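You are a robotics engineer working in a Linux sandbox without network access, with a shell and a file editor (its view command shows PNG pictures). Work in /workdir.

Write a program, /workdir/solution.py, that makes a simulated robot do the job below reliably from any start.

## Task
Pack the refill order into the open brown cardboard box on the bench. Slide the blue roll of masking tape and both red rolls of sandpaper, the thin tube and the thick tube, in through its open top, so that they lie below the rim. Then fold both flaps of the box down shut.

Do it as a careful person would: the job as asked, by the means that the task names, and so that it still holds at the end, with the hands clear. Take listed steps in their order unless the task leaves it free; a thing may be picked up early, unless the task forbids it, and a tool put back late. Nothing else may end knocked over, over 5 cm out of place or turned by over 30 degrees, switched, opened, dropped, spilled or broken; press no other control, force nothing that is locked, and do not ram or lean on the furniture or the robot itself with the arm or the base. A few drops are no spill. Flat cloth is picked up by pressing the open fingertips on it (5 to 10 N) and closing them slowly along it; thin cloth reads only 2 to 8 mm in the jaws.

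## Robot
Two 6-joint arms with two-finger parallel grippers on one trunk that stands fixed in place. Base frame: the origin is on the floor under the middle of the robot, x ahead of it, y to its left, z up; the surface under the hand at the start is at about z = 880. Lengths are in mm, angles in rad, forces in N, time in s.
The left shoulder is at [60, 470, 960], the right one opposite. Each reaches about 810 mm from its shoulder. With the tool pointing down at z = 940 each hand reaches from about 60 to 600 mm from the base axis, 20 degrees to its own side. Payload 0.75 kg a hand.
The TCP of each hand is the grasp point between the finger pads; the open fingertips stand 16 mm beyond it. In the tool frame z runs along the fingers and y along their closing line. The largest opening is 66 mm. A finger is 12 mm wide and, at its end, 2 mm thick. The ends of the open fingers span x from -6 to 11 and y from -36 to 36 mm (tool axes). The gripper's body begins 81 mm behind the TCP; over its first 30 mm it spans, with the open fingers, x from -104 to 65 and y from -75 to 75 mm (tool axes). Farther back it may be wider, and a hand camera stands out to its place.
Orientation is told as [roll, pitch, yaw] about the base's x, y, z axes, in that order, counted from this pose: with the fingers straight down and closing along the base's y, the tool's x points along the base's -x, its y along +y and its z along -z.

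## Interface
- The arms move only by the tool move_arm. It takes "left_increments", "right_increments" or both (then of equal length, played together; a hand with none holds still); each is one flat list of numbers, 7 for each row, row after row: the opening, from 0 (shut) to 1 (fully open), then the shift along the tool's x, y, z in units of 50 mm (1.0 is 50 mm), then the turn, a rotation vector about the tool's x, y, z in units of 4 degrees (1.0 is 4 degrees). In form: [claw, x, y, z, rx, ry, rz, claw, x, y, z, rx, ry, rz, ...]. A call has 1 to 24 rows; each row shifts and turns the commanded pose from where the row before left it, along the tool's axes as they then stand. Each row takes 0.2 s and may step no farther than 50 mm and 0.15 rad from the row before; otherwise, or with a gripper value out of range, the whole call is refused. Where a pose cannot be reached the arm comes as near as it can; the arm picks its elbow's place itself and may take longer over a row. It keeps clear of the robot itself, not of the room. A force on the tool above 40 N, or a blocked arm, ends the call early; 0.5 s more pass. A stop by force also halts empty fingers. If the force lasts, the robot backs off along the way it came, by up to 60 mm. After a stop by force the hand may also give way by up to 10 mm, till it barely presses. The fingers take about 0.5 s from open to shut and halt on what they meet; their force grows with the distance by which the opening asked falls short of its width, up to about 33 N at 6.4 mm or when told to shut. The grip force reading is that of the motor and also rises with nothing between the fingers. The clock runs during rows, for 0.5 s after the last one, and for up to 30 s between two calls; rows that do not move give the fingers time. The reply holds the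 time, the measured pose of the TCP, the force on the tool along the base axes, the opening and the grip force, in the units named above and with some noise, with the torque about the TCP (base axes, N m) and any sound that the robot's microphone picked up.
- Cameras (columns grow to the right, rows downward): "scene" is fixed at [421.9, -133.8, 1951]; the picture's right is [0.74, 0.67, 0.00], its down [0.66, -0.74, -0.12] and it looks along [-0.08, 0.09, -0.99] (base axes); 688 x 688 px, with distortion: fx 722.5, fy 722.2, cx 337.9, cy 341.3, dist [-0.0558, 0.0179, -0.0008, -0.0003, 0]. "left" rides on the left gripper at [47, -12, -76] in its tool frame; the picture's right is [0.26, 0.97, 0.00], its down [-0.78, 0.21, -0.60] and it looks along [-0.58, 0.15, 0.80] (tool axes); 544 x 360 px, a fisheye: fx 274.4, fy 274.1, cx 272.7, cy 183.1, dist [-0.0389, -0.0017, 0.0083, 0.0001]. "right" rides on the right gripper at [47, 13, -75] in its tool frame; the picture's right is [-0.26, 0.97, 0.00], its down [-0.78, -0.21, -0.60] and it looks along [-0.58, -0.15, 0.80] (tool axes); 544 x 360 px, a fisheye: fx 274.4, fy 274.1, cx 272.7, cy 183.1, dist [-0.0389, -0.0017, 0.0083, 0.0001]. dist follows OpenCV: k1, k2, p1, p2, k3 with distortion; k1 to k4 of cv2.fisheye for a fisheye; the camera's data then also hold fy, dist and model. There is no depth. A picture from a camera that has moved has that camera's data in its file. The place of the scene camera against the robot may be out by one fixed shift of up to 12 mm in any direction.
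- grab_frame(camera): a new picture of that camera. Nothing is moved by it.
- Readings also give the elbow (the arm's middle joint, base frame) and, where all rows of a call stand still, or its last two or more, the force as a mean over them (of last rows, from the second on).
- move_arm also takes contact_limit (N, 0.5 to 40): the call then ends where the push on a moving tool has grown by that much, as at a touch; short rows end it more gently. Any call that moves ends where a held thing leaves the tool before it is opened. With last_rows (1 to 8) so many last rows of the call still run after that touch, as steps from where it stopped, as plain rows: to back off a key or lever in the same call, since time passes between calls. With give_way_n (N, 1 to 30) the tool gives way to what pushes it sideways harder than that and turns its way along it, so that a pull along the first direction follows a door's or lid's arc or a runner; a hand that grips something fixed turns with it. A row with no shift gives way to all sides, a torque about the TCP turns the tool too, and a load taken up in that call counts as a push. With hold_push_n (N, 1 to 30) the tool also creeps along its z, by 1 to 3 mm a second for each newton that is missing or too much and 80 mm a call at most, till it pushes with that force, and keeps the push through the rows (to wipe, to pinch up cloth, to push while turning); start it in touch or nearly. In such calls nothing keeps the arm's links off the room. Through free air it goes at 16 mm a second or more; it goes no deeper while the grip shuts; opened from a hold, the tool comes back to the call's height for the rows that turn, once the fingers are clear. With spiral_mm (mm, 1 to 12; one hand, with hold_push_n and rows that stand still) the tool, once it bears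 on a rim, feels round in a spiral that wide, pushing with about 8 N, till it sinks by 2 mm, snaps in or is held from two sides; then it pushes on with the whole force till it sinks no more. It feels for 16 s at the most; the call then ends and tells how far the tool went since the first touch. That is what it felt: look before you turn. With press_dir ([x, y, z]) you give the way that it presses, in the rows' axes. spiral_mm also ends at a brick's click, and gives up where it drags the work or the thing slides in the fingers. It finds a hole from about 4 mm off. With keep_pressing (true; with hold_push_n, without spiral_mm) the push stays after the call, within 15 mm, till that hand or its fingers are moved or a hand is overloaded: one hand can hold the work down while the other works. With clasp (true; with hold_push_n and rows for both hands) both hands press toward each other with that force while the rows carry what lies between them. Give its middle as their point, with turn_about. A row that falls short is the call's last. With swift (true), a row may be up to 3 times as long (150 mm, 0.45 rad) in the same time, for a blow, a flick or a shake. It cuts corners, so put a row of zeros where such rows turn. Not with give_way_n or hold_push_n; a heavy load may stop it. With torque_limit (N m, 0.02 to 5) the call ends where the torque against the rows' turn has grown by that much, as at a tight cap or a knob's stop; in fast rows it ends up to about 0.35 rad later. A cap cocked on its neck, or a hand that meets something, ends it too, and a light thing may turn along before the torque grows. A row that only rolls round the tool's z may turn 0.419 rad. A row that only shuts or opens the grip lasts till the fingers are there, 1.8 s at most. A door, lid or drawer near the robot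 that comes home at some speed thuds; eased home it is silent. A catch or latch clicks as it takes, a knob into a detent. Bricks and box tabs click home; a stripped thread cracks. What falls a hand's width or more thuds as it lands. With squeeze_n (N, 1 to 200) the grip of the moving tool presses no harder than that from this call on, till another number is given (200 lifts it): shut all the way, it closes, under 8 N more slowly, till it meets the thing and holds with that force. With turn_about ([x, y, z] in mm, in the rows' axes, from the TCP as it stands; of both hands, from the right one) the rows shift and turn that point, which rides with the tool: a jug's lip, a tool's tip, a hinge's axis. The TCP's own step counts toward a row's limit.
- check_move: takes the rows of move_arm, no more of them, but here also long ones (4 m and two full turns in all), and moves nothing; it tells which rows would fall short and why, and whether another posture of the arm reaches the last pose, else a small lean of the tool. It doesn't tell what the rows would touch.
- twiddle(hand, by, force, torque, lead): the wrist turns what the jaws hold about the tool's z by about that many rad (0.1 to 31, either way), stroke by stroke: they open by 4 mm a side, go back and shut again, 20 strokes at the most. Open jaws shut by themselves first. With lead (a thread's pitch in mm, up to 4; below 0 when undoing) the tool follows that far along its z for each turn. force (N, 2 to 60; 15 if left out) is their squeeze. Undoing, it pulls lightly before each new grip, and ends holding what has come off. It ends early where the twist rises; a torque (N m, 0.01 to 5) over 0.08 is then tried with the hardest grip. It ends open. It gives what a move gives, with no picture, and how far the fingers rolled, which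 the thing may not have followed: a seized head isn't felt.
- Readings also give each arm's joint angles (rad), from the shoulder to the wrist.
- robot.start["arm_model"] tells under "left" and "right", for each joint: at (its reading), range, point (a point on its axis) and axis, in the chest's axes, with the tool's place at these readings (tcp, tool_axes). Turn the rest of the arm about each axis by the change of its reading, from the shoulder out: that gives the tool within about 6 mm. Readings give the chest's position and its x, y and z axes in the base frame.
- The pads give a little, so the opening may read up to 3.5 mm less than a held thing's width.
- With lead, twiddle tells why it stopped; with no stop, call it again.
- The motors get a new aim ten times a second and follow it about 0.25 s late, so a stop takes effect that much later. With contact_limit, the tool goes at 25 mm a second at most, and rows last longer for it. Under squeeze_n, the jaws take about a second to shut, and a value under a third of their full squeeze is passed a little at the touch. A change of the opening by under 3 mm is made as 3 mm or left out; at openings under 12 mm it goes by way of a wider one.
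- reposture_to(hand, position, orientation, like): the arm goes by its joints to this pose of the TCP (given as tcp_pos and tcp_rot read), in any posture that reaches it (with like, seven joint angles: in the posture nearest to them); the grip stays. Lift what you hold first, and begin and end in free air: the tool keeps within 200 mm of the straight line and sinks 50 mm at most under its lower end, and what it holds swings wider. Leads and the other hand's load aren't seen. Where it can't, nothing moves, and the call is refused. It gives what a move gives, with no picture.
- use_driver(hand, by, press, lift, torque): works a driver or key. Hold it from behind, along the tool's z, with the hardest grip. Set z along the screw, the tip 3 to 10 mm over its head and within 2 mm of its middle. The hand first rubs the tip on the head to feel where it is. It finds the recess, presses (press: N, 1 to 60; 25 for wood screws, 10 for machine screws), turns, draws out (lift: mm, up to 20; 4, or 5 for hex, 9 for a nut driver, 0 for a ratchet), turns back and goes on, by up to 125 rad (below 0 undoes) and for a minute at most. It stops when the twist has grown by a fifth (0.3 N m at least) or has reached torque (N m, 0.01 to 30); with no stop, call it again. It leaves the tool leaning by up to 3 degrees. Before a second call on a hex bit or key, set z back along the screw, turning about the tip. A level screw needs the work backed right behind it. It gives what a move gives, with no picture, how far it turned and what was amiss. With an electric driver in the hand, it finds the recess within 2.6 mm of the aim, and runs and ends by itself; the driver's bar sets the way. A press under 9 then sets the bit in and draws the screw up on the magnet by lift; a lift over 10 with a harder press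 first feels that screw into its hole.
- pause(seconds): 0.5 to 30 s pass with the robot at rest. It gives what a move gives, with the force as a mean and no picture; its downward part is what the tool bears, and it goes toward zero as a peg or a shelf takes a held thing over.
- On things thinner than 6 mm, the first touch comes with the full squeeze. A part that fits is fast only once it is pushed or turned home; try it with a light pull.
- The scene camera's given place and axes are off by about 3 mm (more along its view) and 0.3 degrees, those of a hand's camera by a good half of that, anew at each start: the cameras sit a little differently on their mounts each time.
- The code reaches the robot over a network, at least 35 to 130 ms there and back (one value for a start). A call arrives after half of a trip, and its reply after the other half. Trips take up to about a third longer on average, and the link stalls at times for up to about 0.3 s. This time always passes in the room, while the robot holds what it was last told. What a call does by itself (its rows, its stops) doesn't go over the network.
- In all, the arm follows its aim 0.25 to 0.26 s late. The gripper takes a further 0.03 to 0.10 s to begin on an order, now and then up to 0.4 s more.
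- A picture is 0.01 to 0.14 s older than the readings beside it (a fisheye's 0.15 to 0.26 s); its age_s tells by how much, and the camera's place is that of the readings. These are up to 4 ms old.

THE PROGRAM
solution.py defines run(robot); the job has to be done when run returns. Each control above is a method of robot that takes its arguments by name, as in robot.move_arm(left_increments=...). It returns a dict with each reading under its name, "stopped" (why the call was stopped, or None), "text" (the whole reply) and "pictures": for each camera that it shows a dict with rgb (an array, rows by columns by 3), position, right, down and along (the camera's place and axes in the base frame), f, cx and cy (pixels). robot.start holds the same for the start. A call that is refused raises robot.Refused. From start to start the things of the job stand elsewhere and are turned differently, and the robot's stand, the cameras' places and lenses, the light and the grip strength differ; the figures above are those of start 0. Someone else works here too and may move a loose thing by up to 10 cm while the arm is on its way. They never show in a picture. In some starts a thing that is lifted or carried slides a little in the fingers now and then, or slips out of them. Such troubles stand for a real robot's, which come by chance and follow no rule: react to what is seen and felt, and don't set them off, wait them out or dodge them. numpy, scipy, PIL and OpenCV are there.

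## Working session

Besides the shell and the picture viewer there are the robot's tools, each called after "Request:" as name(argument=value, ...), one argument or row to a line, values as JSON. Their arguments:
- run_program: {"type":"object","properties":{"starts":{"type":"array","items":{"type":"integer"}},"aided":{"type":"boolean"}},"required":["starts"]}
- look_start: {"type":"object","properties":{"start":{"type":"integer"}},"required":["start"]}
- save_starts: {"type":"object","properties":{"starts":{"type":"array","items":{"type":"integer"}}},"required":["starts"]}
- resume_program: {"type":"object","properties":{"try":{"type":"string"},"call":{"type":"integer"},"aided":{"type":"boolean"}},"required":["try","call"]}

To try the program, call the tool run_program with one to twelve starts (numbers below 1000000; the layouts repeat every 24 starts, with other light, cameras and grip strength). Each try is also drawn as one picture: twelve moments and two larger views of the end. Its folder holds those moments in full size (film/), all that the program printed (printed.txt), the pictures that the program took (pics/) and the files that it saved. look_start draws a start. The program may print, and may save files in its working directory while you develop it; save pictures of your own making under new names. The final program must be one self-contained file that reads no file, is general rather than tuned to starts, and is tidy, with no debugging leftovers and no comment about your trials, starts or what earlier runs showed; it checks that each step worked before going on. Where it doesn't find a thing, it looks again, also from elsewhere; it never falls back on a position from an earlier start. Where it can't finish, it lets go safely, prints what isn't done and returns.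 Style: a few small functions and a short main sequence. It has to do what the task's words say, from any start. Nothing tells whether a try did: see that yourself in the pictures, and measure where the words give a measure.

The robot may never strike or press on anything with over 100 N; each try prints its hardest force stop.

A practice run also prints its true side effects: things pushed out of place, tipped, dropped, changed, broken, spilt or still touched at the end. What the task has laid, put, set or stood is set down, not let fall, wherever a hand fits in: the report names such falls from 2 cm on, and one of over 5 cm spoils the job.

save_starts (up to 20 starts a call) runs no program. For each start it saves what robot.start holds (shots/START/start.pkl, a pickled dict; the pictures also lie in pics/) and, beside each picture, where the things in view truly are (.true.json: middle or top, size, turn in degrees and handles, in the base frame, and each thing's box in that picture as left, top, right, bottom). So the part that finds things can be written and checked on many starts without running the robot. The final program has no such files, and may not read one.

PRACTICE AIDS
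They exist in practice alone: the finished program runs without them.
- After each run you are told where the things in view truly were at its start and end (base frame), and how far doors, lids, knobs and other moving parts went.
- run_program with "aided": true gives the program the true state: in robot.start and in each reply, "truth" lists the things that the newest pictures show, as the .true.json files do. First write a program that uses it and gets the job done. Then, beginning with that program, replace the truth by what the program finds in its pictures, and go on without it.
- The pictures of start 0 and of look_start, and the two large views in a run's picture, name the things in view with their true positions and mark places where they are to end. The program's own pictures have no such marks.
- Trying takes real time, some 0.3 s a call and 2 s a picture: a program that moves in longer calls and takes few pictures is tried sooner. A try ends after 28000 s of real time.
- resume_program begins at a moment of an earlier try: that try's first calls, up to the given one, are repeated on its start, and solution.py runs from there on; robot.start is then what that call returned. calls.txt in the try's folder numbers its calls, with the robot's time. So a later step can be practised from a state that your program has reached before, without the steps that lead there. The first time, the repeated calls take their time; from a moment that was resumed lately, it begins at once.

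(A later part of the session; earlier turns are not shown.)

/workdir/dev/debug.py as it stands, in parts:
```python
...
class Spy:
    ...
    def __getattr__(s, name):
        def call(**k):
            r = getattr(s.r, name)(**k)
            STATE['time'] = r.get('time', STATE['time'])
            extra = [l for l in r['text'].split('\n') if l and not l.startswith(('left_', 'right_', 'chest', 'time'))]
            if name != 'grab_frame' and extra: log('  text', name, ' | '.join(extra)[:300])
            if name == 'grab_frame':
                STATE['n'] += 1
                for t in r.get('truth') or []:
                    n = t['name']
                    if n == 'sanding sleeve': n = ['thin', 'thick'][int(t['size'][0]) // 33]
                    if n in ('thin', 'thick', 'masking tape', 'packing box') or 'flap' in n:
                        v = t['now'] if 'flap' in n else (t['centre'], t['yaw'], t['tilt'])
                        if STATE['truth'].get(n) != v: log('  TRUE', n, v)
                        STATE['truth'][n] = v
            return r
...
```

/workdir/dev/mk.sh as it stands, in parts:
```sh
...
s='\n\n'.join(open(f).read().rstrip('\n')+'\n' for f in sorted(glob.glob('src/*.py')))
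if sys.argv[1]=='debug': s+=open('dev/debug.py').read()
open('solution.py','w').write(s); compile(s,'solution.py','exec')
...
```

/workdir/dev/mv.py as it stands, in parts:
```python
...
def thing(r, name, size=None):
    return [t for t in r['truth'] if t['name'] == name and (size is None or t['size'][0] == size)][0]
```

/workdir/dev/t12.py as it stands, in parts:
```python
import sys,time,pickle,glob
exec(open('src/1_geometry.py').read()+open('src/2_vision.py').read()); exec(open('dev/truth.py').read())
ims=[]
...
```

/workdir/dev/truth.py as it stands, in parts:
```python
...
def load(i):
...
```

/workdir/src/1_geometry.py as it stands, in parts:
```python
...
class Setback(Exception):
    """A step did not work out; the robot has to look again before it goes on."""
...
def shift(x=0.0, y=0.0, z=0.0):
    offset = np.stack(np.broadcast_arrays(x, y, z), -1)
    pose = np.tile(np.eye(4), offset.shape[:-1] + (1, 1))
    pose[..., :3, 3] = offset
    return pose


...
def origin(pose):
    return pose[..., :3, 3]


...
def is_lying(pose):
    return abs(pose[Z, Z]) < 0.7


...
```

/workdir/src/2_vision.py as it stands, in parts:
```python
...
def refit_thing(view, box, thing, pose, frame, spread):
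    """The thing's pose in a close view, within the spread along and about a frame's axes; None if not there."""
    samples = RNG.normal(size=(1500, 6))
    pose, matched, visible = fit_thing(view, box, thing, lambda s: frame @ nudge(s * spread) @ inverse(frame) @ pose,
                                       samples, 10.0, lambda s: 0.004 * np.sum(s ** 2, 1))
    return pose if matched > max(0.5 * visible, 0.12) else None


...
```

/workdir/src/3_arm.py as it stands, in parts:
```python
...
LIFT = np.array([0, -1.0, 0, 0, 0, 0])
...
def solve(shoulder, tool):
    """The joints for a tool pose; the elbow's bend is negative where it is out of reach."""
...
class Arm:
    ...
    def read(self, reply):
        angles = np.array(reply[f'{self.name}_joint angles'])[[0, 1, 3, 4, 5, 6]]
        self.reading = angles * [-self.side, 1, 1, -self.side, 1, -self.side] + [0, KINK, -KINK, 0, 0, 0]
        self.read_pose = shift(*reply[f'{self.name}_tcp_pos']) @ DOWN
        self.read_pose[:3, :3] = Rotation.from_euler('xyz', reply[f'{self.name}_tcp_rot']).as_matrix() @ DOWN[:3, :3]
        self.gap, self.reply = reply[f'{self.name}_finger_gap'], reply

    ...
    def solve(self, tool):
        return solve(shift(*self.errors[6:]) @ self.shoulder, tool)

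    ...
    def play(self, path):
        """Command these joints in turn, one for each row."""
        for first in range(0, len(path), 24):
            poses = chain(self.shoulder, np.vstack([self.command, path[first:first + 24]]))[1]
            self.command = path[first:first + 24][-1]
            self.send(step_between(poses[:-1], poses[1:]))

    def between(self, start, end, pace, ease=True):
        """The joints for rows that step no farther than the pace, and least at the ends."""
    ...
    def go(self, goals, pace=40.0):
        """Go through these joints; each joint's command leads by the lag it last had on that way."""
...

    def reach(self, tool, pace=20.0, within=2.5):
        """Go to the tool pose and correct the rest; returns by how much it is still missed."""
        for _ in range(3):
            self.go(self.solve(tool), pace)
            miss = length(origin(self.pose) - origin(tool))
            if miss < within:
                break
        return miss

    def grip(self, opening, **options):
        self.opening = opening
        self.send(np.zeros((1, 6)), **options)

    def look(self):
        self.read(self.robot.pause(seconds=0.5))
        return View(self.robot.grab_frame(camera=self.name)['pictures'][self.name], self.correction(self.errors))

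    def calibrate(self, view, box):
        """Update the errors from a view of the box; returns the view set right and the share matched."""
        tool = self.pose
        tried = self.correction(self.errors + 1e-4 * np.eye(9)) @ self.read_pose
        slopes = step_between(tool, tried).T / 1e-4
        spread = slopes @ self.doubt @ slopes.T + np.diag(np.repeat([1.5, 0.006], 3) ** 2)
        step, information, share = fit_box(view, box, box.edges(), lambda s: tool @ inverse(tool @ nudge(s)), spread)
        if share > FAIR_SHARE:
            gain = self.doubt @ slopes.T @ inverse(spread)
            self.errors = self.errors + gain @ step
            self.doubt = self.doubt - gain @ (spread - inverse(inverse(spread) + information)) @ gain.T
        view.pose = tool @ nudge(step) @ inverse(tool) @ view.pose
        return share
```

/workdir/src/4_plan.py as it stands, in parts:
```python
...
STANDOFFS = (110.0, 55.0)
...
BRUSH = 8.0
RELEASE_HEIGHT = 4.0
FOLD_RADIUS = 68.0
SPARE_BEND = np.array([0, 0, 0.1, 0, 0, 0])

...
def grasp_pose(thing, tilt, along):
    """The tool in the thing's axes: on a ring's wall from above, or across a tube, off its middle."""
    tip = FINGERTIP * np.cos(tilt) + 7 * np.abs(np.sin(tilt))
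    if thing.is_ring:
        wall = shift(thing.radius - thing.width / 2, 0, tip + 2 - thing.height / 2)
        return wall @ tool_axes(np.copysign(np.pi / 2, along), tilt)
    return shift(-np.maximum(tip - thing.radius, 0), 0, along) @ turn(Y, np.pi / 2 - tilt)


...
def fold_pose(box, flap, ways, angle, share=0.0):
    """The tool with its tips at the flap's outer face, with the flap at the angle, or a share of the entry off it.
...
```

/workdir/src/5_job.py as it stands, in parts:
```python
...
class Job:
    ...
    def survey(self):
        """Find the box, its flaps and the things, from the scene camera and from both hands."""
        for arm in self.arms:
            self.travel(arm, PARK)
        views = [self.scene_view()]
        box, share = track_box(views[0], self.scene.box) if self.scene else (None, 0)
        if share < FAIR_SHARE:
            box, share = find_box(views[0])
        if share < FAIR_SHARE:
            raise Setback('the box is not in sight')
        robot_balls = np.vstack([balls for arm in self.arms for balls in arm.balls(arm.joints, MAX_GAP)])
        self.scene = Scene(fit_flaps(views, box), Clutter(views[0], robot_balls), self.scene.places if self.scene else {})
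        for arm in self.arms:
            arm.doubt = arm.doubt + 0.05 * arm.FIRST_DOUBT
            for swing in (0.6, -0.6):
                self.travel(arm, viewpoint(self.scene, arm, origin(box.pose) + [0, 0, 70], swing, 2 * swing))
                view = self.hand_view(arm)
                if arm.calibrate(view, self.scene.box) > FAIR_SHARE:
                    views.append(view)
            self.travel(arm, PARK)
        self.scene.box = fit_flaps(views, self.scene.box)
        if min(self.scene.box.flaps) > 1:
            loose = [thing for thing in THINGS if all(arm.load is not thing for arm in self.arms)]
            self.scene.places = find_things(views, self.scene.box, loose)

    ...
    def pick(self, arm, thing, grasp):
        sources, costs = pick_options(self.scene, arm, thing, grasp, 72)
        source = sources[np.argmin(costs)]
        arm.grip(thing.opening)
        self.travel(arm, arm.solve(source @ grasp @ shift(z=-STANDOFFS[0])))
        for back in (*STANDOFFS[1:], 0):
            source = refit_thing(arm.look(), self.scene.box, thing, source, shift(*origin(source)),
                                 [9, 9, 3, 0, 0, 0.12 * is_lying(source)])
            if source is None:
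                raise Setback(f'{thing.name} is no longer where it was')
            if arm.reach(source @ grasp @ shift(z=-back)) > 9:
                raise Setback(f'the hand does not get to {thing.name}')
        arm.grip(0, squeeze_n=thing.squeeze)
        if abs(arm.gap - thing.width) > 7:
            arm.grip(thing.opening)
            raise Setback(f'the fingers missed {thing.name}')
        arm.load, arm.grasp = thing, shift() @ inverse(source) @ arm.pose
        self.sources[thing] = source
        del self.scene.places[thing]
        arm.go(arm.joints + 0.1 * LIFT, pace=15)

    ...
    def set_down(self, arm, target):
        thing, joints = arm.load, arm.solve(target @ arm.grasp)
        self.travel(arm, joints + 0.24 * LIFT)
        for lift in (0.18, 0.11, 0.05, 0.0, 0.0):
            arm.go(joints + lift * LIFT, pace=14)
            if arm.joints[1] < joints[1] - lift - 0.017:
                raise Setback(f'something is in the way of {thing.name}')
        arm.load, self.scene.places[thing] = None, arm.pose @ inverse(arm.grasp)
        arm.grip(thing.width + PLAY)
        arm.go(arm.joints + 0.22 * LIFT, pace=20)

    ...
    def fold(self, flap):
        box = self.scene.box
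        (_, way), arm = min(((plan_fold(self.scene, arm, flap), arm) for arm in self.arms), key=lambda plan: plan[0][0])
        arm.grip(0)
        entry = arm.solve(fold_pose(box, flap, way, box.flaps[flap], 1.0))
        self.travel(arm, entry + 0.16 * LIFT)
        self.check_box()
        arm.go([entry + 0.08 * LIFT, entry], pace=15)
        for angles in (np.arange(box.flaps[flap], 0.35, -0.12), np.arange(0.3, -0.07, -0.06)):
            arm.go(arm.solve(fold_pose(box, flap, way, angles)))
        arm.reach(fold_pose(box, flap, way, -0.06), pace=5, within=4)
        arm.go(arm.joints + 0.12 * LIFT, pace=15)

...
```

```bash
cd /workdir/runs/008_start0 && ls . o | head -80 | tr '\n' ' '; grep -v "text move_arm\|text pause" log.txt | head -105 | cut -c1-230; grep "text" log.txt | cut -c8- | sort | uniq -c | sort -rn | head -5 | cut -c1-300
```

```text
.: calls.txt dump.pkl film film.png log.txt o pics printed.txt solution.py  o: 01.jpg 02.jpg 03.jpg 04.jpg 05.jpg 06.jpg 07.jpg 08.jpg 09.jpg 10.jpg 11.jpg 12.jpg 13.jpg 14.jpg 15.jpg 16.jpg 17.jpg 18.jpg 19.jpg 20.jpg 21.jpg 22.jpg 23.jpg 24.jpg 25.jpg 26.jpg 27.jpg 28.jpg 29.jpg 30.jpg 31.jpg 32.jpg 33.jpg 34.jpg 35.jpg 36.jpg 37.jpg 38.jpg 39.jpg 40.jpg 41.jpg 42.jpg 43.jpg 44.jpg 45.jpg 46.jpg 47.jpg 48.jpg 49.jpg 50.jpg 51.jpg    1.7 == survey
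   2.7   go l [ 286.  469. 1153.] err [-6.  -1.  -1.6] dq [-0.3 -0.6  0.8  0.   0.7 -0.5] lag [-0.3  1.2  0.   0.   0.5 -0.3] F [11.7, 0.8, 9.5] gap 65.9
   6.7   go r [ 286. -468. 1152.] err [-6.4  2.  -2.2] dq [ 0.5 -0.8  1.1  0.1  0.5  0.3] lag [ 0.9  1.   0.3 -0.1  0.3  0.7] F [10.1, 2.3, 9.8] gap 65.9
   6.7   TRUE thin ([440.0, -247.0, 893.0], 0.0, 90)
   6.7   TRUE thick ([546.0, -224.0, 937.0], -3.0, 0)
   6.7   TRUE masking tape ([424.0, 251.0, 892.0], -93.0, 0)
   6.7   TRUE packing box front flap 115.0
   6.7   TRUE packing box back flap 88.0
   6.7   box pic 1 [474.6  10.9 880. ] 0.6 [115.   87.5] 0.67 4.6s
  15.9   go l [ 411.  112. 1161.] err [-2.2 -1.8 -3.4] dq [-0.3 -0.5  1.5 -0.  -0.7 -0.2] lag [ 0.1 -0.5  2.1  0.5 -0.2  0.2] F [-11.7, 10.6, -9.2] gap 65.9
  17.0   TRUE packing box ([470.0, 20.0, 930.0], -90.0, 0)
  17.0   cal l pic 2 share 0.64 [-0.7  0.2 -0.   0.9 -1.8  2. ] [-0.3 -2.1 -0.2] left over [-0.  -0.1 -0.3]
  21.6   go l [ 381.   80. 1171.] err [ 2.6 -1.7  7.3] dq [ 0.1 -0.  -1.1  0.  -0.6  0.3] lag [ 0.2  1.2  0.2 -0.5  0.2 -0.1] F [-5.8, 8.5, -8.1] gap 65.9
  22.7   cal l pic 3 share 0.53 [-0.6  0.2  0.   1.  -1.9  2.1] [-1.2 -2.2 -0.3] left over [-0.2  0.  -0.5]
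  27.7   go l [ 292.  468. 1153.] err [ 1.4 -0.2 -1. ] dq [ 0.2  0.2  0.  -0.3 -0.2  0.1] lag [-0.2  1.4 -0.1  0.1 -0.   0.3] F [11.6, -1.3, 8.2] gap 65.9
  31.9   go r [ 413. -102. 1156.] err [-2.2  2.1 -1.7] dq [ 0.3  0.2 -0.1  0.1  0.3 -0. ] lag [-0.1  0.2  0.5 -0.4  0.6 -0.4] F [-15.9, -14.4, -12.7] gap 65.9
  33.0   cal r pic 4 share 0.61 [ 1.1 -0.2 -0.1 -5.2 -1.4 -0.7] [-6.7  0.  -0.4] left over [-0.6  0.3 -1.1]
  38.3   go r [ 372.  -63. 1161.] err [2.  2.2 2.6] dq [ 0.1  0.3 -0.6 -0.4 -0.5 -0.8] lag [-0.1  0.5 -0.1  0.1  0.3 -0.1] F [-4.3, -6.7, -2.4] gap 65.9
  39.4   cal r pic 5 share 0.55 [ 1.1  0.1 -0.3 -4.9 -1.5 -0.5] [-7.8 -2.1 -1. ] left over [-0.6 -0.1 -1.1]
  45.0   go r [ 287. -474. 1153.] err [ 2.6 -1.8 -1.1] dq [-0.7  0.2  0.2  0.4 -0.6  0.3] lag [ 0.3  1.3  0.1  0.1 -0.3 -0.1] F [11.4, 1.0, 6.9] gap 65.9
  45.0   flaps [115.   87.5] -> [115.   87.5] 5 1.7s
  45.0   found roll  [425.6 242.  892.5] axis [  0.   0. 100.] [0.97, 0.94, 0.3, 0.45, 0.38] 13.2s
  45.0   found thin  [ 445.4 -255.9  893. ] axis [ -0. 100.   0.] [0.91, 0.68, 0.68, 0.91, 0.3] 13.2s
  45.0   found thick [ 550.6 -231.5  937.5] axis [  0.   0. 100.] [0.78, 0.31, 0.78, 0.59, 0.31] 13.2s
  45.0 == pack the roll of masking tape
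  45.0   plan roll  l 2.05 at [-33.3  62.6] [ 9.9  0.4 -7.1] 34.0 walls [16.  8.  8.] things 98 strain 0.00 pickcost 0.14 6.1s
  45.0 == pick left the roll of masking tape 
  67.5   grip l 50.0 50.0 0.1
  75.7   go l [ 388.  274. 1003.] err [-0.2  0.3 -4.9] dq [-0.2  0.7  0.1  0.6  0.1  0.1] lag [-0.   0.1  0.   0.2 -0.1  0. ] F [-2.9, 1.4, 3.1] gap 50.0
  76.8   refit pic 6 roll  [429.4 247.6 897.5] axis [  0.   0. 100.] by [3.8 5.6 5. ] [0. 0. 0.] matched 0.89 of 1.00 OK
  78.8   go l [400. 286. 960.] err [2.5 2.8 2.1] dq [ 0.4  0.2 -0.6  0.4  0.6 -0.5] lag [ 0.2  0.3 -0.5  0.2  0.5  0.3] F [1.1, -0.7, 7.3] gap 50.0
  79.8   go l [398. 285. 956.] err [ 0.3  1.8 -2.3] dq [ 0.1  0.2  0.2  0.3 -0.2 -0.7] lag [ 0.   1.5 -0.3  0.   0.3  0. ] F [11.5, -6.4, 2.8] gap 50.0
  80.7   go l [397. 284. 956.] err [-0.3  1.1 -2.4] dq [ 0.   0.2  0.4  0.3 -0.2 -0.9] lag [-0.   1.7 -0.2  0.   0.3 -0.1] F [10.4, -4.9, -0.5] gap 50.0
  81.8   refit pic 7 roll  [428.8 247.  895.4] axis [  0.   0. 100.] by [-0.6 -0.6 -2.2] [0. 0. 0.] matched 0.77 of 0.95 OK
  83.9   go l [401. 285. 904.] err [-1.6 -1.6  2.1] dq [-0.3 -0.3 -0.  -0.1  0.1 -0.2] lag [-0.2 -0.  -0.3  0.3  0.4  0. ] F [2.5, -1.5, 7.1] gap 50.0
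  84.7   go l [402. 286. 901.] err [-0.9 -0.3 -0.7] dq [-0.  -0.1  0.2 -0.1 -0.2 -0.2] lag [-0.2 -0.1 -0.1  0.3  0.1  0. ] F [1.9, -1.8, 6.3] gap 50.0
  86.7   grip l 0 18.1 22.2
  88.5   go l [404. 285. 935.] err [-1.5  0.6 -3.3] dq [ 0.1  0.3  0.3 -0.1 -0.1 -0.4] lag [-0.1  2.1  0.3  0.2 -0.  -0.2] F [12.9, -8.3, -2.3] gap 17.8
  88.5   plan roll  l 1.94 at [-33.7  61.8] [10.5 -1.  -6.1] 37.0 walls [16.  9.  8.] things 96 strain 0.00 pickcost 0.00 1.6s
 104.8   go l [ 476.   92. 1089.] err [-2.2  1.7  1.2] dq [ 0.1 -0.5  0.6 -0.3  0.   0. ] lag [ 0.1 -0.6  1.2 -0.1 -0.   0.3] F [-5.7, 4.0, 0.0] gap 17.8
 105.9   TRUE masking tape ([431.0, 83.0, 1074.0], 160.0, 18)
 105.9   refit pic 8 roll  [ 433.    77.1 1076.2] axis [-24.  23.  94.] by [ 2.2 -1.   0.9] [ 0.   1.8 -0.4] matched 0.66 of 0.79 OK
 105.9   cal l pic 8 share 0.42 [-0.5  0.1 -0.   0.9 -1.7  2. ] [-1.  -3.5 -0.2] left over [-0.1 -0.   1.2]
 105.9   plan roll  l 1.91 at [-33.6  62.7] [ 8.9 -0.4 -5.5] 36.0 walls [16.  9.  7.] things 97 strain 0.00 pickcost 0.00 1.7s
 105.9   TRUE masking tape ([431.0, 83.0, 1074.0], 160.0, 17)
 105.9   box pic 9 [474.6  10.9 880. ] 0.6 [115.   87.5] 0.63 1.2s
 105.9 == set_down left 
 113.6   go l [ 485.   84. 1041.] err [ 1.4 -2.1 -1.6] dq [-0.   0.5 -0.5 -0.  -0.2  0.1] lag [ 0.1 -0.   0.7  0.1 -0.2  0.1] F [-0.8, -0.3, 3.2] gap 17.8
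 115.4   go l [ 485.   84. 1001.] err [-1.8  0.1 -7.2] dq [-0.1  0.5  0.5 -0.1  0.1  0.1] lag [0.  0.5 0.1 0.1 0.1 0.1] F [-6.0, 4.7, -0.8] gap 17.8
 117.0   go l [487.  82. 969.] err [-0.8 -0.5  1. ] dq [-0.1  0.1 -0.3 -0.   0.3  0.1] lag [0.  0.6 0.4 0.1 0.3 0.1] F [-22.9, 18.5, -8.4] gap 17.8
 118.8   go l [486.  83. 934.] err [-1.4 -0.3  0.8] dq [-0.1 -0.3  0.3 -0.1 -0.1  0.1] lag [ 0.   0.3  0.4  0.1 -0.1  0.1] F [-12.1, 10.8, -2.4] gap 17.8
 120.2   go l [485.  83. 905.] err [-1.2 -0.7  0. ] dq [-0.1 -0.2  0.3 -0.1 -0.2  0.1] lag [ 0.   0.1  0.5  0.1 -0.2  0.1] F [-19.8, 17.3, -1.6] gap 17.8
 121.3   go l [485.  83. 905.] err [-1.2 -0.7  0. ] dq [-0.1 -0.2  0.3 -0.1 -0.2  0.1] lag [ 0.  -0.2  0.7  0.1 -0.2  0.1] F [-10.9, 11.0, 3.0] gap 17.8
 122.3   grip l 30.0 29.6 0.1
 125.3   go l [ 484.   84. 1025.] err [ 0.4 -0.7 -3.4] dq [ 0.1  0.7 -0.7 -0.2  0.5  0.1] lag [ 0.1  2.8  0.  -0.1  0.3  0.2] F [24.7, -22.4, 10.1] gap 29.6
 125.3 == survey
 132.0   go l [ 288.  466. 1164.] err [-3.6 -0.1  9.2] dq [ 0.1 -1.3 -0.8 -0.2  0.3  0. ] lag [-0.   1.4 -0.4 -0.   0.   0.1] F [11.2, -1.4, 8.6] gap 29.6
 133.1   go r [ 281. -472. 1154.] err [-3.2  0.   0.4] dq [-0.3 -0.7  0.5  0.4 -0.   0.3] lag [-0.3  0.4  0.4  0.1 -0.3 -0.1] F [-1.7, -0.7, -3.2] gap 65.9
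 133.1   TRUE masking tape ([436.0, 80.0, 896.0], 156.0, 0)
 133.1   box pic 10 [474.6  10.9 880. ] 0.6 [115.   87.5] 0.65 1.1s
 139.1   go l [ 417.  112. 1162.] err [ 3.8 -2.  -1.9] dq [-0.1  1.4 -2.   0.5  0.8 -0.6] lag [-0.   1.2 -1.3  0.4  1.2 -0.3] F [-18.6, 16.1, -16.8] gap 29.6
 140.2   cal l pic 11 share 0.59 [-0.5  0.1 -0.   0.9 -1.8  2.2] [-1.4 -3.4 -0.2] left over [-0.2  0.1 -0. ]
 144.9   go l [ 382.   79. 1161.] err [ 3.2 -3.4 -3.5] dq [ 0.1  0.5  0.  -0.  -0.8 -0.3] lag [ 0.1  2.5 -0.3 -0.1  0.3 -0.1] F [3.9, -3.8, -2.0] gap 29.6
 146.0   cal l pic 12 share 0.52 [-0.5  0.   0.1  0.9 -1.9  2.3] [-1.6 -3.3 -0.4] left over [ 0.   0.4 -0.8]
 151.0   go l [ 287.  466. 1159.] err [-4.  -0.5  5.1] dq [ 0.  -1.1 -0.1 -0.2  0.1  0.9] lag [ 0.   1.5 -0.4  0.2  0.2  0.6] F [11.3, -1.0, 8.9] gap 29.6
 155.2   go r [ 414. -104. 1154.] err [-1.  -0.1 -4.3] dq [ 0.2 -0.5  1.7 -0.5 -0.6 -0. ] lag [-0.1 -0.   1.5 -0.4  0.  -0.1] F [-15.6, -13.3, -12.5] gap 65.9
 156.3   cal r pic 13 share 0.61 [ 1.1  0.1 -0.3 -5.  -1.6 -0.6] [-7.7 -2.6 -1.1] left over [ 0.2 -0.2 -0.4]
 161.6   go r [ 369.  -65. 1159.] err [-0.7  0.2  0.6] dq [ 0.1  0.  -0.1 -0.   0.1  0.1] lag [ 0.  -0.   0.4  0.   0.3  0.1] F [-9.1, -13.9, -10.4] gap 65.9
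 162.7   cal r pic 14 share 0.55 [ 1.2  0.3 -0.6 -4.9 -1.7 -0.4] [-7.7 -4.4 -1.5] left over [-0.7 -0.4 -0.6]
 168.3   go r [ 284. -473. 1155.] err [-0.3  1.7  1.4] dq [ 0.3  0.1 -0.4  0.2  0.4 -0.2] lag [ 0.5  1.3 -0.3 -0.2  0.1 -0.3] F [11.1, 1.4, 7.6] gap 65.9
 168.3   flaps [115.   87.5] -> [115.   87.5] 5 1.6s
 168.3   found roll  [440.5  73.4 892.5] axis [  0.   0. 100.] [0.8, 0.59, 0.48, 0.74, 0.63] 12.7s
 168.3   found thin  [ 445.5 -256.2  893. ] axis [ -0. 100.   0.] [0.91, 0.68, 0.6, 0.9, 0.29] 12.7s
 168.3   found thick [ 550.6 -231.4  937.5] axis [  0.   0. 100.] [0.79, 0.77, 0.77, 0.43, 0.32] 12.7s
 168.3 == pack the thin sandpaper tube
 168.3   plan thin  r 1.06 at [-38.5 -54.1] [56.6 12.8 11.6] 36.0 walls [30. 19. 17.] things 9 strain 0.00 pickcost 0.25 4.3s
 168.3 == pick right the thin sandpaper tube 
 188.1   grip r 56.0 55.9 0.0
 193.5   go r [ 444. -268. 1004.] err [ 0.1  2.1 -0.8] dq [ 0.2  0.3 -0.3 -0.   0.1  0.5] lag [0.2 0.2 0.2 0.  0.1 0.2] F [-5.0, -3.3, 1.5] gap 55.9
 194.6   refit pic 15 thin  [ 441.3 -254.7  891.2] axis [   1. -100.   -0.] by [-4.2  1.5 -1.8] [ 0.  -0.   0.4] matched 0.58 of 0.64 OK
 196.8   go r [ 441. -280.  950.] err [ 0.1 -0.1  0.8] dq [-0.1  0.3 -0.6  0.2  0.7 -0.4] lag [ 0.5  1.6 -0.9  0.   0.8  0. ] F [7.7, 6.3, 4.5] gap 55.9
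 197.9   refit pic 16 thin  [ 441.2 -255.4  890.3] axis [   1. -100.   -0.] by [-0.1 -0.7 -0.9] [ 0.  -0.   0.1] matched 0.56 of 0.63 OK
 200.1   go r [ 440. -292.  898.] err [-1.7  0.   3.2] dq [ 0.1 -0.5  0.1  0.2  0.5 -0.6] lag [ 0.5 -0.2 -0.8  0.3  1.2 -0.4] F [6.9, 6.5, 19.1] gap 56.6
 200.9   go r [ 440. -292.  898.] err [-1.8 -0.   3.3] dq [ 0.1 -0.6  0.3  0.2  0.1 -0.6] lag [ 0.5 -0.8 -0.6  0.3  0.9 -0.4] F [-2.1, 1.5, 19.2] gap 56.6
 201.9   go r [ 440. -292.  898.] err [-1.4  0.2  3.2] dq [-0.1 -0.6  0.2  0.4  0.1 -1. ] lag [ 0.4 -1.4  0.3  0.4  0.9 -0.8] F [-18.9, -6.2, 18.5] gap 57.0
 207.7   grip r 0 41.1 11.3
 208.8   grip r 56.0 56.6 1.6
 208.8 PRINT the fingers missed the thin sandpaper tube
 208.8 == survey
 209.8   go l [ 286.  466. 1156.] err [-4.5 -0.8  1.3] dq [ 0.2 -0.9  0.4 -0.5  0.3  0.1] lag [ 0.2 -0.3  0.1 -0.1  0.3  0.5] F [-2.4, 1.5, 1.7] gap 29.6
 216.8   go r [ 283. -476. 1150.] err [-1.1 -1.3 -3.1] dq [-0.7 -0.3  0.8  0.4 -0.5 -0.2] lag [-0.1  1.3  0.   0.2 -0.4 -0.1] F [9.1, 0.8, 4.5] gap 55.9
 216.8   box pic 17 [474.6  10.9 880. ] 0.6 [115.   87.5] 0.65 1.0s
 222.5   go l [ 416.  113. 1158.] err [ 2.2 -1.1 -6. ] dq [ 0.1  0.6  0.  -0.   0.1 -0.5] lag [ 0.2  0.5  0.   0.2  0.5 -0. ] F [-20.0, 15.5, -18.0] gap 29.6
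 223.6   cal l pic 18 share 0.58 [-0.3 -0.   0.1  0.7 -1.9  2.2] [-2.5 -2.1 -0.5] left over [-0.3  1.  -0. ]
 228.2   go l [ 377.   81. 1160.] err [-1.2 -1.4 -3.5] dq [ 0.1  0.2  0.3 -0.5  0.   0.2] lag [ 0.2  2.1  0.  -0.6  0.3  0. ] F [3.9, -5.9, -0.1] gap 29.6
 229.3   cal l pic 19 share 0.50 [-0.3  0.   0.1  0.8 -2.   2.3] [-3.  -2.1 -0.4] left over [-0.1 -0.5 -0.8]
 234.3   go l [ 286.  466. 1157.] err [-3.  -1.4  2.6] dq [-0.3 -1.   0.2 -0.  -0.1  0.1] lag [-0.3  1.1 -0.1  0.1  0.1  0.1] F [11.7, -1.3, 8.9] gap 29.6
 238.6   go r [ 424. -103. 1140.] err [  9.5   0.9 -17.9] dq [-0.4  1.4  1.1 -0.5 -1.1 -0.1] lag [-0.2  0.   1.4 -0.4  0.1 -0.5] F [-18.1, -14.2, -13.3] gap 55.9
 239.7   cal r pic 20 share 0.54 [ 1.3  0.3 -0.6 -5.  -1.6 -0.7] [-7.9 -4.4 -1.6] left over [-0.2 -0.1  0.1]
 244.9   go r [ 371.  -64. 1154.] err [ 1.1  1.4 -4.1] dq [-0.   0.9 -0.7 -0.2  0.5 -0.1] lag [-0.2  0.2  0.3  0.1  0.1 -0.2] F [-0.3, -1.9, 4.4] gap 55.9
 246.0   cal r pic 21 share 0.55 [ 1.3  0.4 -0.8 -4.9 -1.6 -0.6] [-8.3 -5.1 -1.9] left over [-0.5 -0.1 -1. ]
 251.7   go r [ 285. -473. 1154.] err [1.3 2.6 1. ] dq [ 0.5  0.1 -0.2  0.2 -0.2  0.4] lag [ 0.3  1.4 -0.3 -0.2 -0.1 -0.1] F [10.8, 0.7, 6.4] gap 55.9
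 251.7   flaps [115.   87.5] -> [115.   87.5] 5 1.6s
 251.7   found roll  [440.5  73.5 892.5] axis [  0.   0. 100.] [0.79, 0.58, 0.51, 0.68, 0.61] 13.0s
 251.7   found thin  [ 445.3 -255.4  893. ] axis [ -1. 100.   0.] [0.91, 0.67, 0.6, 0.9, 0.3] 13.0s
     35   text move_arm right joints allow a turn about the tool's z of: [0.873, -5.061]
     17   text move_arm right joints allow a turn about the tool's z of: [2.967, -2.967]
     13   text move_arm left joints allow a turn about the tool's z of: [2.967, -2.967]
      9   text move_arm left joints allow a turn about the tool's z of: [5.411, -0.524]
      8   text move_arm left joints allow a turn about the tool's z of: [1.047, -4.887]
```

```bash
cd /workdir/runs/008_start0 && grep -v "joints allow" log.txt | grep -n -B7 -A3 "PRINT the right" | cut -c1-330; cat > /workdir/dev/mont.py <<'EOF'
import sys,cv2,numpy as np
d=sys.argv[1]; ims=[]
for n in sys.argv[2:]:
    im=cv2.imread(f'{d}/o/{int(n):02d}.jpg')
    if im.shape[0]>400: im=cv2.resize(im,(544,544),interpolation=cv2.INTER_AREA)
    im=np.pad(im,((0,0),(0,0),(0,0))); cv2.putText(im,n,(5,20),0,.7,(255,255,255),2); ims.append(im)
rows=[]
for i in range(0,len(ims),3):
    r=ims[i:i+3]; h=max(x.shape[0] for x in r)
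    r=[np.pad(x,((0,h-x.shape[0]),(0,0),(0,0))) for x in r]+[np.zeros((h,544,3),np.uint8)]*(3-len(r))
    rows.append(np.hstack(r))
cv2.imwrite('/workdir/dev/z.png',np.vstack(rows))
EOF
python /workdir/dev/mont.py . 2 3 4 5 6 7 8 15 16
```

```text
212- 525.7   go r [ 441. -279.  941.] err [-0.9  0.1 -5.5] dq [-0.   0.5  0.3  0.2 -0.3  0. ] lag [ 0.1  2.   0.   0.2  0.2 -0.1] F [14.6, 9.0, 0.7] gap 55.9
213- 526.5   go r [ 441. -279.  941.] err [-0.9  0.  -5.6] dq [-0.   0.5  0.4  0.2 -0.3  0. ] lag [ 0.1  2.5  0.1  0.2  0.2 -0.1] F [10.4, 6.3, -3.4] gap 55.9
214- 527.6   refit pic 44 thin  [ 441.9 -260.6  885.5] axis [   2. -100.   -0.] by [-1.  -4.5 -3.4] [ 0.  -0.   0.6] matched 0.58 of 0.69 OK
215- 529.8   go r [ 443. -293.  896.] err [-0.   0.4  6.9] dq [ 0.  -0.7 -0.4  0.2  0.8 -0.1] lag [ 0.3 -0.7 -0.4  0.4  1.  -0.4] F [7.7, 5.9, 21.4] gap 56.2
216- 530.8   go r [ 443. -293.  897.] err [0.1 0.4 7.1] dq [ 0.  -1.2  0.3  0.1 -0.3 -0.1] lag [ 0.3 -1.8 -0.1  0.3  0.6 -0.4] F [5.7, 5.3, 29.9] gap 56.6
217- 531.8   go r [ 443. -293.  897.] err [0.4 0.7 7.2] dq [ 0.  -1.1  0.1  0.2 -0.1 -0.4] lag [ 0.3 -2.4  0.8  0.4  0.7 -0.8] F [-18.8, -8.9, 25.3] gap 57.4
218- 534.9   text reposture_to stops so far: 1, the hardest at 40 N
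219: 534.9 PRINT the right arm stopped: stopped in row 1 (right hand): the force on the tool passed its limit at 40 N (the readings are from after the stop); the commanded pose is now the measured one
220- 534.9 == survey
221- 535.8   go l [ 285.  469. 1153.] err [-2.7 -0.6 -1.7] dq [ 0.1 -0.4  0.7 -0.4  0.1  0.2] lag [ 0.   1.1  0.2 -0.   0.3  0.4] F [3.1, -1.4, 0.1] gap 29.6
222- 543.5   go r [ 281. -478. 1159.] err [-4.8  0.1  6. ] dq [ 0.1 -1.5 -0.  -0.1 -0.1 -0. ] lag [ 0.4  1.  -0.1 -0.2 -0.2  0.1] F [10.0, 2.2, 6.2] gap 0.0
--
248- 602.6   refit pic 50 thin  [ 442.9 -255.2  889.6] axis [   1. -100.   -0.] by [-2.4  0.1 -3.4] [-0.  -0.   0.2] matched 0.62 of 0.71 OK
249- 604.6   go r [ 441. -278.  943.] err [-0.2 -0.6 -5. ] dq [-0.1  0.8 -0.2 -0.1  0.3 -0.4] lag [ 0.3  2.6 -0.4  0.   0.4  0.1] F [16.0, 10.2, 0.7] gap 56.2
250- 605.6   go r [ 442. -279.  946.] err [ 0.1 -1.5 -1.3] dq [-0.2  0.2  0.  -0.   0.2 -0.4] lag [ 0.2  2.7 -0.2  0.1  0.3  0. ] F [14.1, 8.8, -0.5] gap 56.2
251- 606.7   text pause stops so far: 1, the hardest at 40 N
252- 606.7   refit pic 51 thin  [ 442.2 -261.6  885.8] axis [   2. -100.   -0.] by [-0.7 -6.4 -3.8] [ 0.  -0.   0.3] matched 0.57 of 0.69 OK
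253- 608.9   go r [ 442. -290.  897.] err [-0.4  4.   7.4] dq [ 0.4 -0.5 -0.8  0.4  1.  -0.5] lag [ 0.7 -1.2 -1.2  0.4  1.4 -0.2] F [4.7, 8.1, 30.5] gap 57.4
254- 611.1   text reposture_to stops so far: 2, the hardest at 40 N
255: 611.1 PRINT the right arm stopped: stopped in row 2 (right hand): the force on the tool passed its limit at 40 N (the readings are from after the stop); the commanded pose is now the measured one
256- 611.1 cpu 172.046319657
```

View /workdir/dev/z.png

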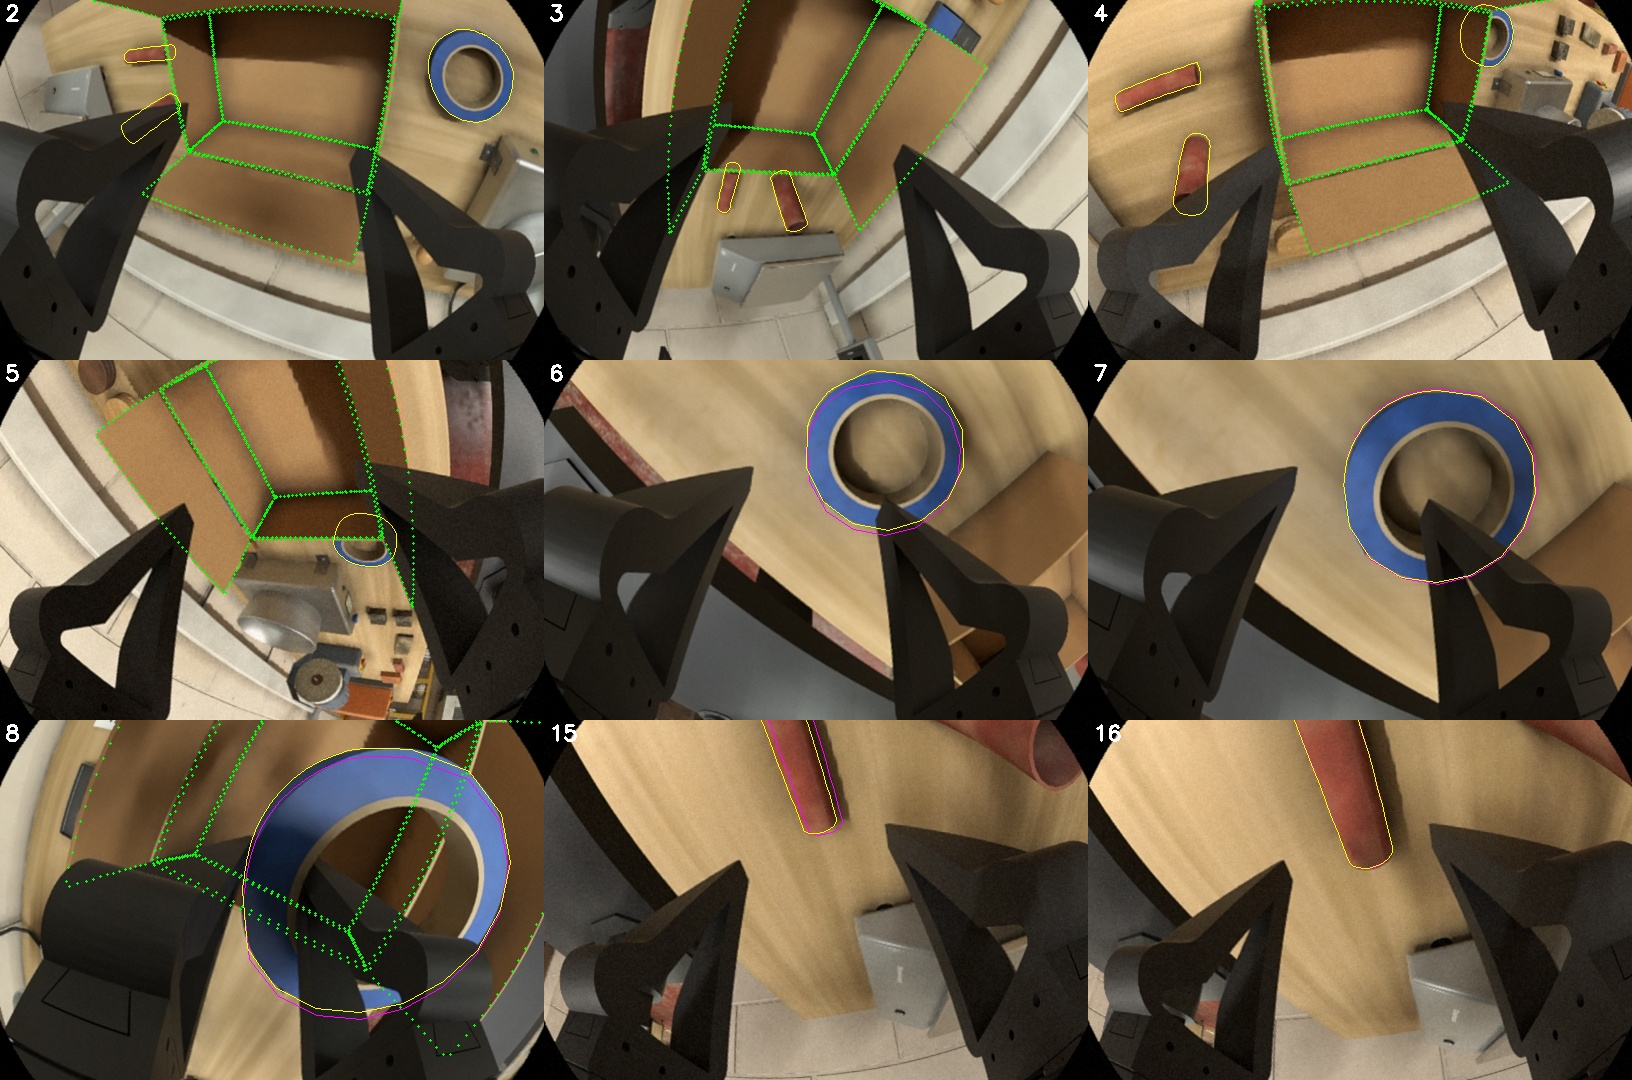

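```bash
cd /workdir && cat > dev/sub.py <<'EOF'
def sub(p, old, new):
    s=open(p).read(); assert s.count(old)==1,(p,old,s.count(old)); open(p,'w').write(s.replace(old,new))
def cut(p, a, b, new):
    s=open(p).read(); i=s.index(a); j=s.index(b,i) if b else len(s); open(p,'w').write(s[:i]+new+s[j:])
g='src/1_geometry.py'; v='src/2_vision.py'; a='src/3_arm.py'; p='src/4_plan.py'; j='src/5_job.py'; d='dev/debug.py'
EOF
python - <<'EOF'
exec(open('dev/sub.py').read())
cut(a,"    def reach(","    def grip",'''    def descend(self, joints, lifts, pace=14.0):
        """Come down to the joints by the shoulder, in stages that set the other joints right."""
        for lift in lifts:
            self.go(joints + LIFT * min(lift, joints[1] - self.joints[1]), pace)
            if self.joints[1] < joints[1] - lift - 0.02:
                raise Setback(f'something is in the way of the {self.name} hand')

    def relax(self):
        """Stop pressing on whatever the hand has touched."""
        self.play(self.between(self.command, self.reading - self.lags.mean(0), 45.0, ease=False))

''')
sub(a,"    def calibrate(self, view, box):",'''    def forget(self):
        """Let the errors fade a little, since they change with posture and load."""
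        self.errors, self.doubt = 0.9 * self.errors, 0.81 * self.doubt + 0.19 * self.FIRST_DOUBT

    def calibrate(self, view, box):''')
sub(j,"arm.doubt = arm.doubt + 0.05 * arm.FIRST_DOUBT","arm.forget()")
sub(p,"shift(-np.maximum(tip - thing.radius, 0), 0, along)","shift(-np.maximum(tip + TIP_HEIGHT - thing.radius, 0), 0, along)")
sub(p,"tip + 2 - thing.height / 2","tip + TIP_HEIGHT - thing.height / 2")
sub(p,"RELEASE_HEIGHT = 4.0\n","RELEASE_HEIGHT = 4.0\nTIP_HEIGHT = 3.0\n")
cut(j,"        for back in (*STANDOFFS[1:], 0):","        arm.grip(0, squeeze",'''        for back in (*STANDOFFS[1:], 0):
            source = refit_thing(arm.look(), self.scene.box, thing, source, shift(*origin(source)),
                                 [9, 9, 0, 0, 0, 0.12 * is_lying(source)])
            if source is None:
                raise Setback(f'{thing.name} is no longer where it was')
            joints = arm.solve(source @ grasp @ shift(z=-back))
            arm.go(joints + 0.03 * LIFT, pace=20)
        arm.descend(joints, (0.015, 0.005, 0.0))
        arm.relax()
''')
cut(j,"        for lift in (0.18, 0.11","        arm.load, self.scene.places[thing] =","        arm.descend(joints, (0.18, 0.11, 0.05, 0.015, 0.0))\n")
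sub(j,"        arm.reach(fold_pose(box, flap, way, -0.06), pace=5, within=4)\n","        arm.go(arm.solve(fold_pose(box, flap, way, -0.06)), pace=5)\n")
sub(d,"not l.startswith(('left_', 'right_', 'chest', 'time'))","not l.startswith(('left', 'right', 'chest', 'time', 'stops so'))")
EOF
dev/mk.sh debug
```

```text
(no output)
```

Request:
run_program(
  starts=[0,1],
  aided=true,
)

```text
start 0: the program crashed; ended at 488 s after 183 calls; force stops 0; side effects: none; picture: runs/009_start0/film.png
truly, at the start (base frame, mm): sanding sleeve middle [440.0, -247.0, 893.0], turned 0.0 degrees; packing box inside top [470.0, 20.0, 884.0], turned -90.0 degrees; sanding sleeve middle [546.0, -224.0, 937.0], turned -3.0 degrees; masking tape middle [424.0, 251.0, 892.0], turned -93.0 degrees; packing box front flap middle [348.0, 20.0, 1028.0], turned to 115.0 degrees (shut 0.0, open 200.0); packing box back flap middle [569.0, 20.0, 1032.0], turned to 88.0 degrees (shut 0.0, open 200.0); grimy cabinet lock middle [359.0, 540.0, 890.0], turned -88.0 degrees; ultrasonic bath start button middle [477.0, 510.0, 916.0], slid to -0.0 (shut 0.0, open 4.0); grimy cabinet lock middle [429.0, 540.0, 890.0], turned -90.0 degrees; packing box middle [470.0, 20.0, 930.0], turned -90.0 degrees; tarnished brass finger plate middle [355.0, 740.0, 886.0], turned -94.0 degrees; polisher mop middle [595.0, 731.0, 1050.0], turned to -0.0 degrees (shut 0.0, open 360.0)
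truly, at the end (base frame, mm): sanding sleeve middle [501.0, -27.0, 897.0], turned -143.0 degrees; masking tape middle [511.0, 83.0, 896.0], turned -89.0 degrees; packing box front flap middle [425.0, 22.0, 982.0], turned to -0.0 degrees (shut 0.0, open 200.0); packing box back flap middle [575.0, 24.0, 1032.0], turned to 88.0 degrees (shut 0.0, open 200.0); packing box middle [476.0, 22.0, 930.0], turned -89.0 degrees; ink pad middle [725.0, 150.0, 888.0], turned -90.0 degrees; foam drawer middle [487.0, 212.0, 745.0], slid to 0.0 (shut 0.0, open 357.0); rubber stamp middle [700.0, 270.0, 919.0], turned 0.0 degrees; index card middle [750.0, 0.0, 881.0], turned 0.0 degrees; shop scale middle [625.0, -570.0, 1090.0], turned -90.0 degrees; oak coaster middle [786.0, -107.0, 902.0], turned -98.0 degrees; oak coaster middle [789.0, -107.0, 893.0], turned -94.0 degrees; oak coaster middle [788.0, -108.0, 884.0], turned -93.0 degrees
truly, parts that move: packing box front flap turns from 0 (shut) to 200 (open) degrees: 115 at the start, -0 to 115 on the way, -0 at the end; packing box back flap turns from 0 (shut) to 200 (open) degrees: 88 at the start, 88 to 88 on the way, 88 at the end; ultrasonic bath start button slides from 0 (shut) to 4 (open) mm: -0 at the start, -0 to -0 on the way, -0 at the end; polisher mop turns from 0 (shut) to 360 (open) degrees: -0 at the start, -0 to -0 on the way, -0 at the end; foam drawer slides from 0 (shut) to 357 (open) mm: 0 at the start, 0 to 0 on the way, 0 at the end; shop scale tare button slides from 0 (shut) to 2 (open) mm: -0 at the start, -0 to -0 on the way, -0 at the end; paper drawer slides from 0 (shut) to 357 (open) mm: 0 at the start, 0 to 0 on the way, 0 at the end
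Traceback (most recent call last):
  File "solution.py", line 1245, in run
    try: _run(Spy(robot))
         ~~~~^^^^^^^^^^^^
  File "solution.py", line 1149, in run
    action(argument)
    ~~~~~~^^^^^^^^^^
  File "solution.py", line 1191, in g
    log('==', name, *[getattr(x, 'name', x if np.ndim(x) == 0 else '') for x in a]); STATE['job'] = s; return f(s, *a, **k)
                                                                                                              ~^^^^^^^^^^^^
  File "solution.py", line 1127, in fold
    arm.go(arm.solve(fold_pose(box, flap, way, angles)))
    ~~~~~~^^^^^^^^^^^^^^^^^^^^^^^^^^^^^^^^^^^^^^^^^^^^^^
  File "solution.py", line 1186, in g
    t0 = time.process_time(); r = f(*a, **k); after(r, time.process_time() - t0, *a, **k); return r
                                              ~~~~~^^^^^^^^^^^^^^^^^^^^^^^^^^^^^^^^^^^^^^
  File "solution.py", line 1206, in went
    q = np.atleast_2d(goals)[-1]
        ~~~~~~~~~~~~~~~~~~~~^^^^
IndexError: index -1 is out of bounds for axis 0 with size 0

start 1: the program ran to its end; ended at 544 s after 212 calls; force stops 0; side effects: none; picture: runs/009_start1/film.png
truly, at the start (base frame, mm): sanding sleeve middle [440.0, -147.0, 893.0], turned 0.0 degrees; packing box inside top [470.0, 120.0, 884.0], turned -90.0 degrees; sanding sleeve middle [571.0, -58.0, 937.0], turned -135.0 degrees; masking tape middle [444.0, 385.0, 892.0], turned 79.0 degrees; packing box front flap middle [348.0, 120.0, 1028.0], turned to 115.0 degrees (shut 0.0, open 200.0); packing box back flap middle [569.0, 120.0, 1032.0], turned to 88.0 degrees (shut 0.0, open 200.0); shop scale tare button middle [481.0, -530.0, 944.0], slid to -0.0 (shut 0.0, open 2.0); packing box middle [470.0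, 120.0, 930.0], turned -90.0 degrees; shop scale middle [625.0, -470.0, 1090.0], turned -90.0 degrees
truly, at the end (base frame, mm): sanding sleeve middle [499.0, 120.0, 904.0], turned -26.0 degrees; masking tape middle [436.0, 181.0, 896.0], turned -125.0 degrees; packing box front flap middle [417.0, 121.0, 982.0], turned to -0.0 degrees (shut 0.0, open 200.0); packing box back flap middle [519.0, 121.0, 982.0], turned to -0.0 degrees (shut 0.0, open 200.0); shop scale tare button middle [481.0, -530.0, 944.0], slid to -0.0 (shut 0.0, open 2.0); shop scale middle [625.0, -470.0, 1090.0], turned -90.0 degrees
truly, parts that move: packing box front flap turns from 0 (shut) to 200 (open) degrees: 115 at the start, -0 to 115.1 on the way, -0 at the end; packing box back flap turns from 0 (shut) to 200 (open) degrees: 88 at the start, -0 to 88 on the way, -0 at the end; shop scale tare button slides from 0 (shut) to 2 (open) mm: -0 at the start, -0 to -0 on the way, -0 at the end; foam drawer slides from 0 (shut) to 357 (open) mm: 0 at the start, 0 to 0 on the way, 0 at the end; ultrasonic bath start button slides from 0 (shut) to 4 (open) mm: -0 at the start, -0 to -0 on the way, -0 at the end; paper drawer slides from 0 (shut) to 357 (open) mm: 0 at the start, 0 to 0 on the way, 0 at the end
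Done.
```

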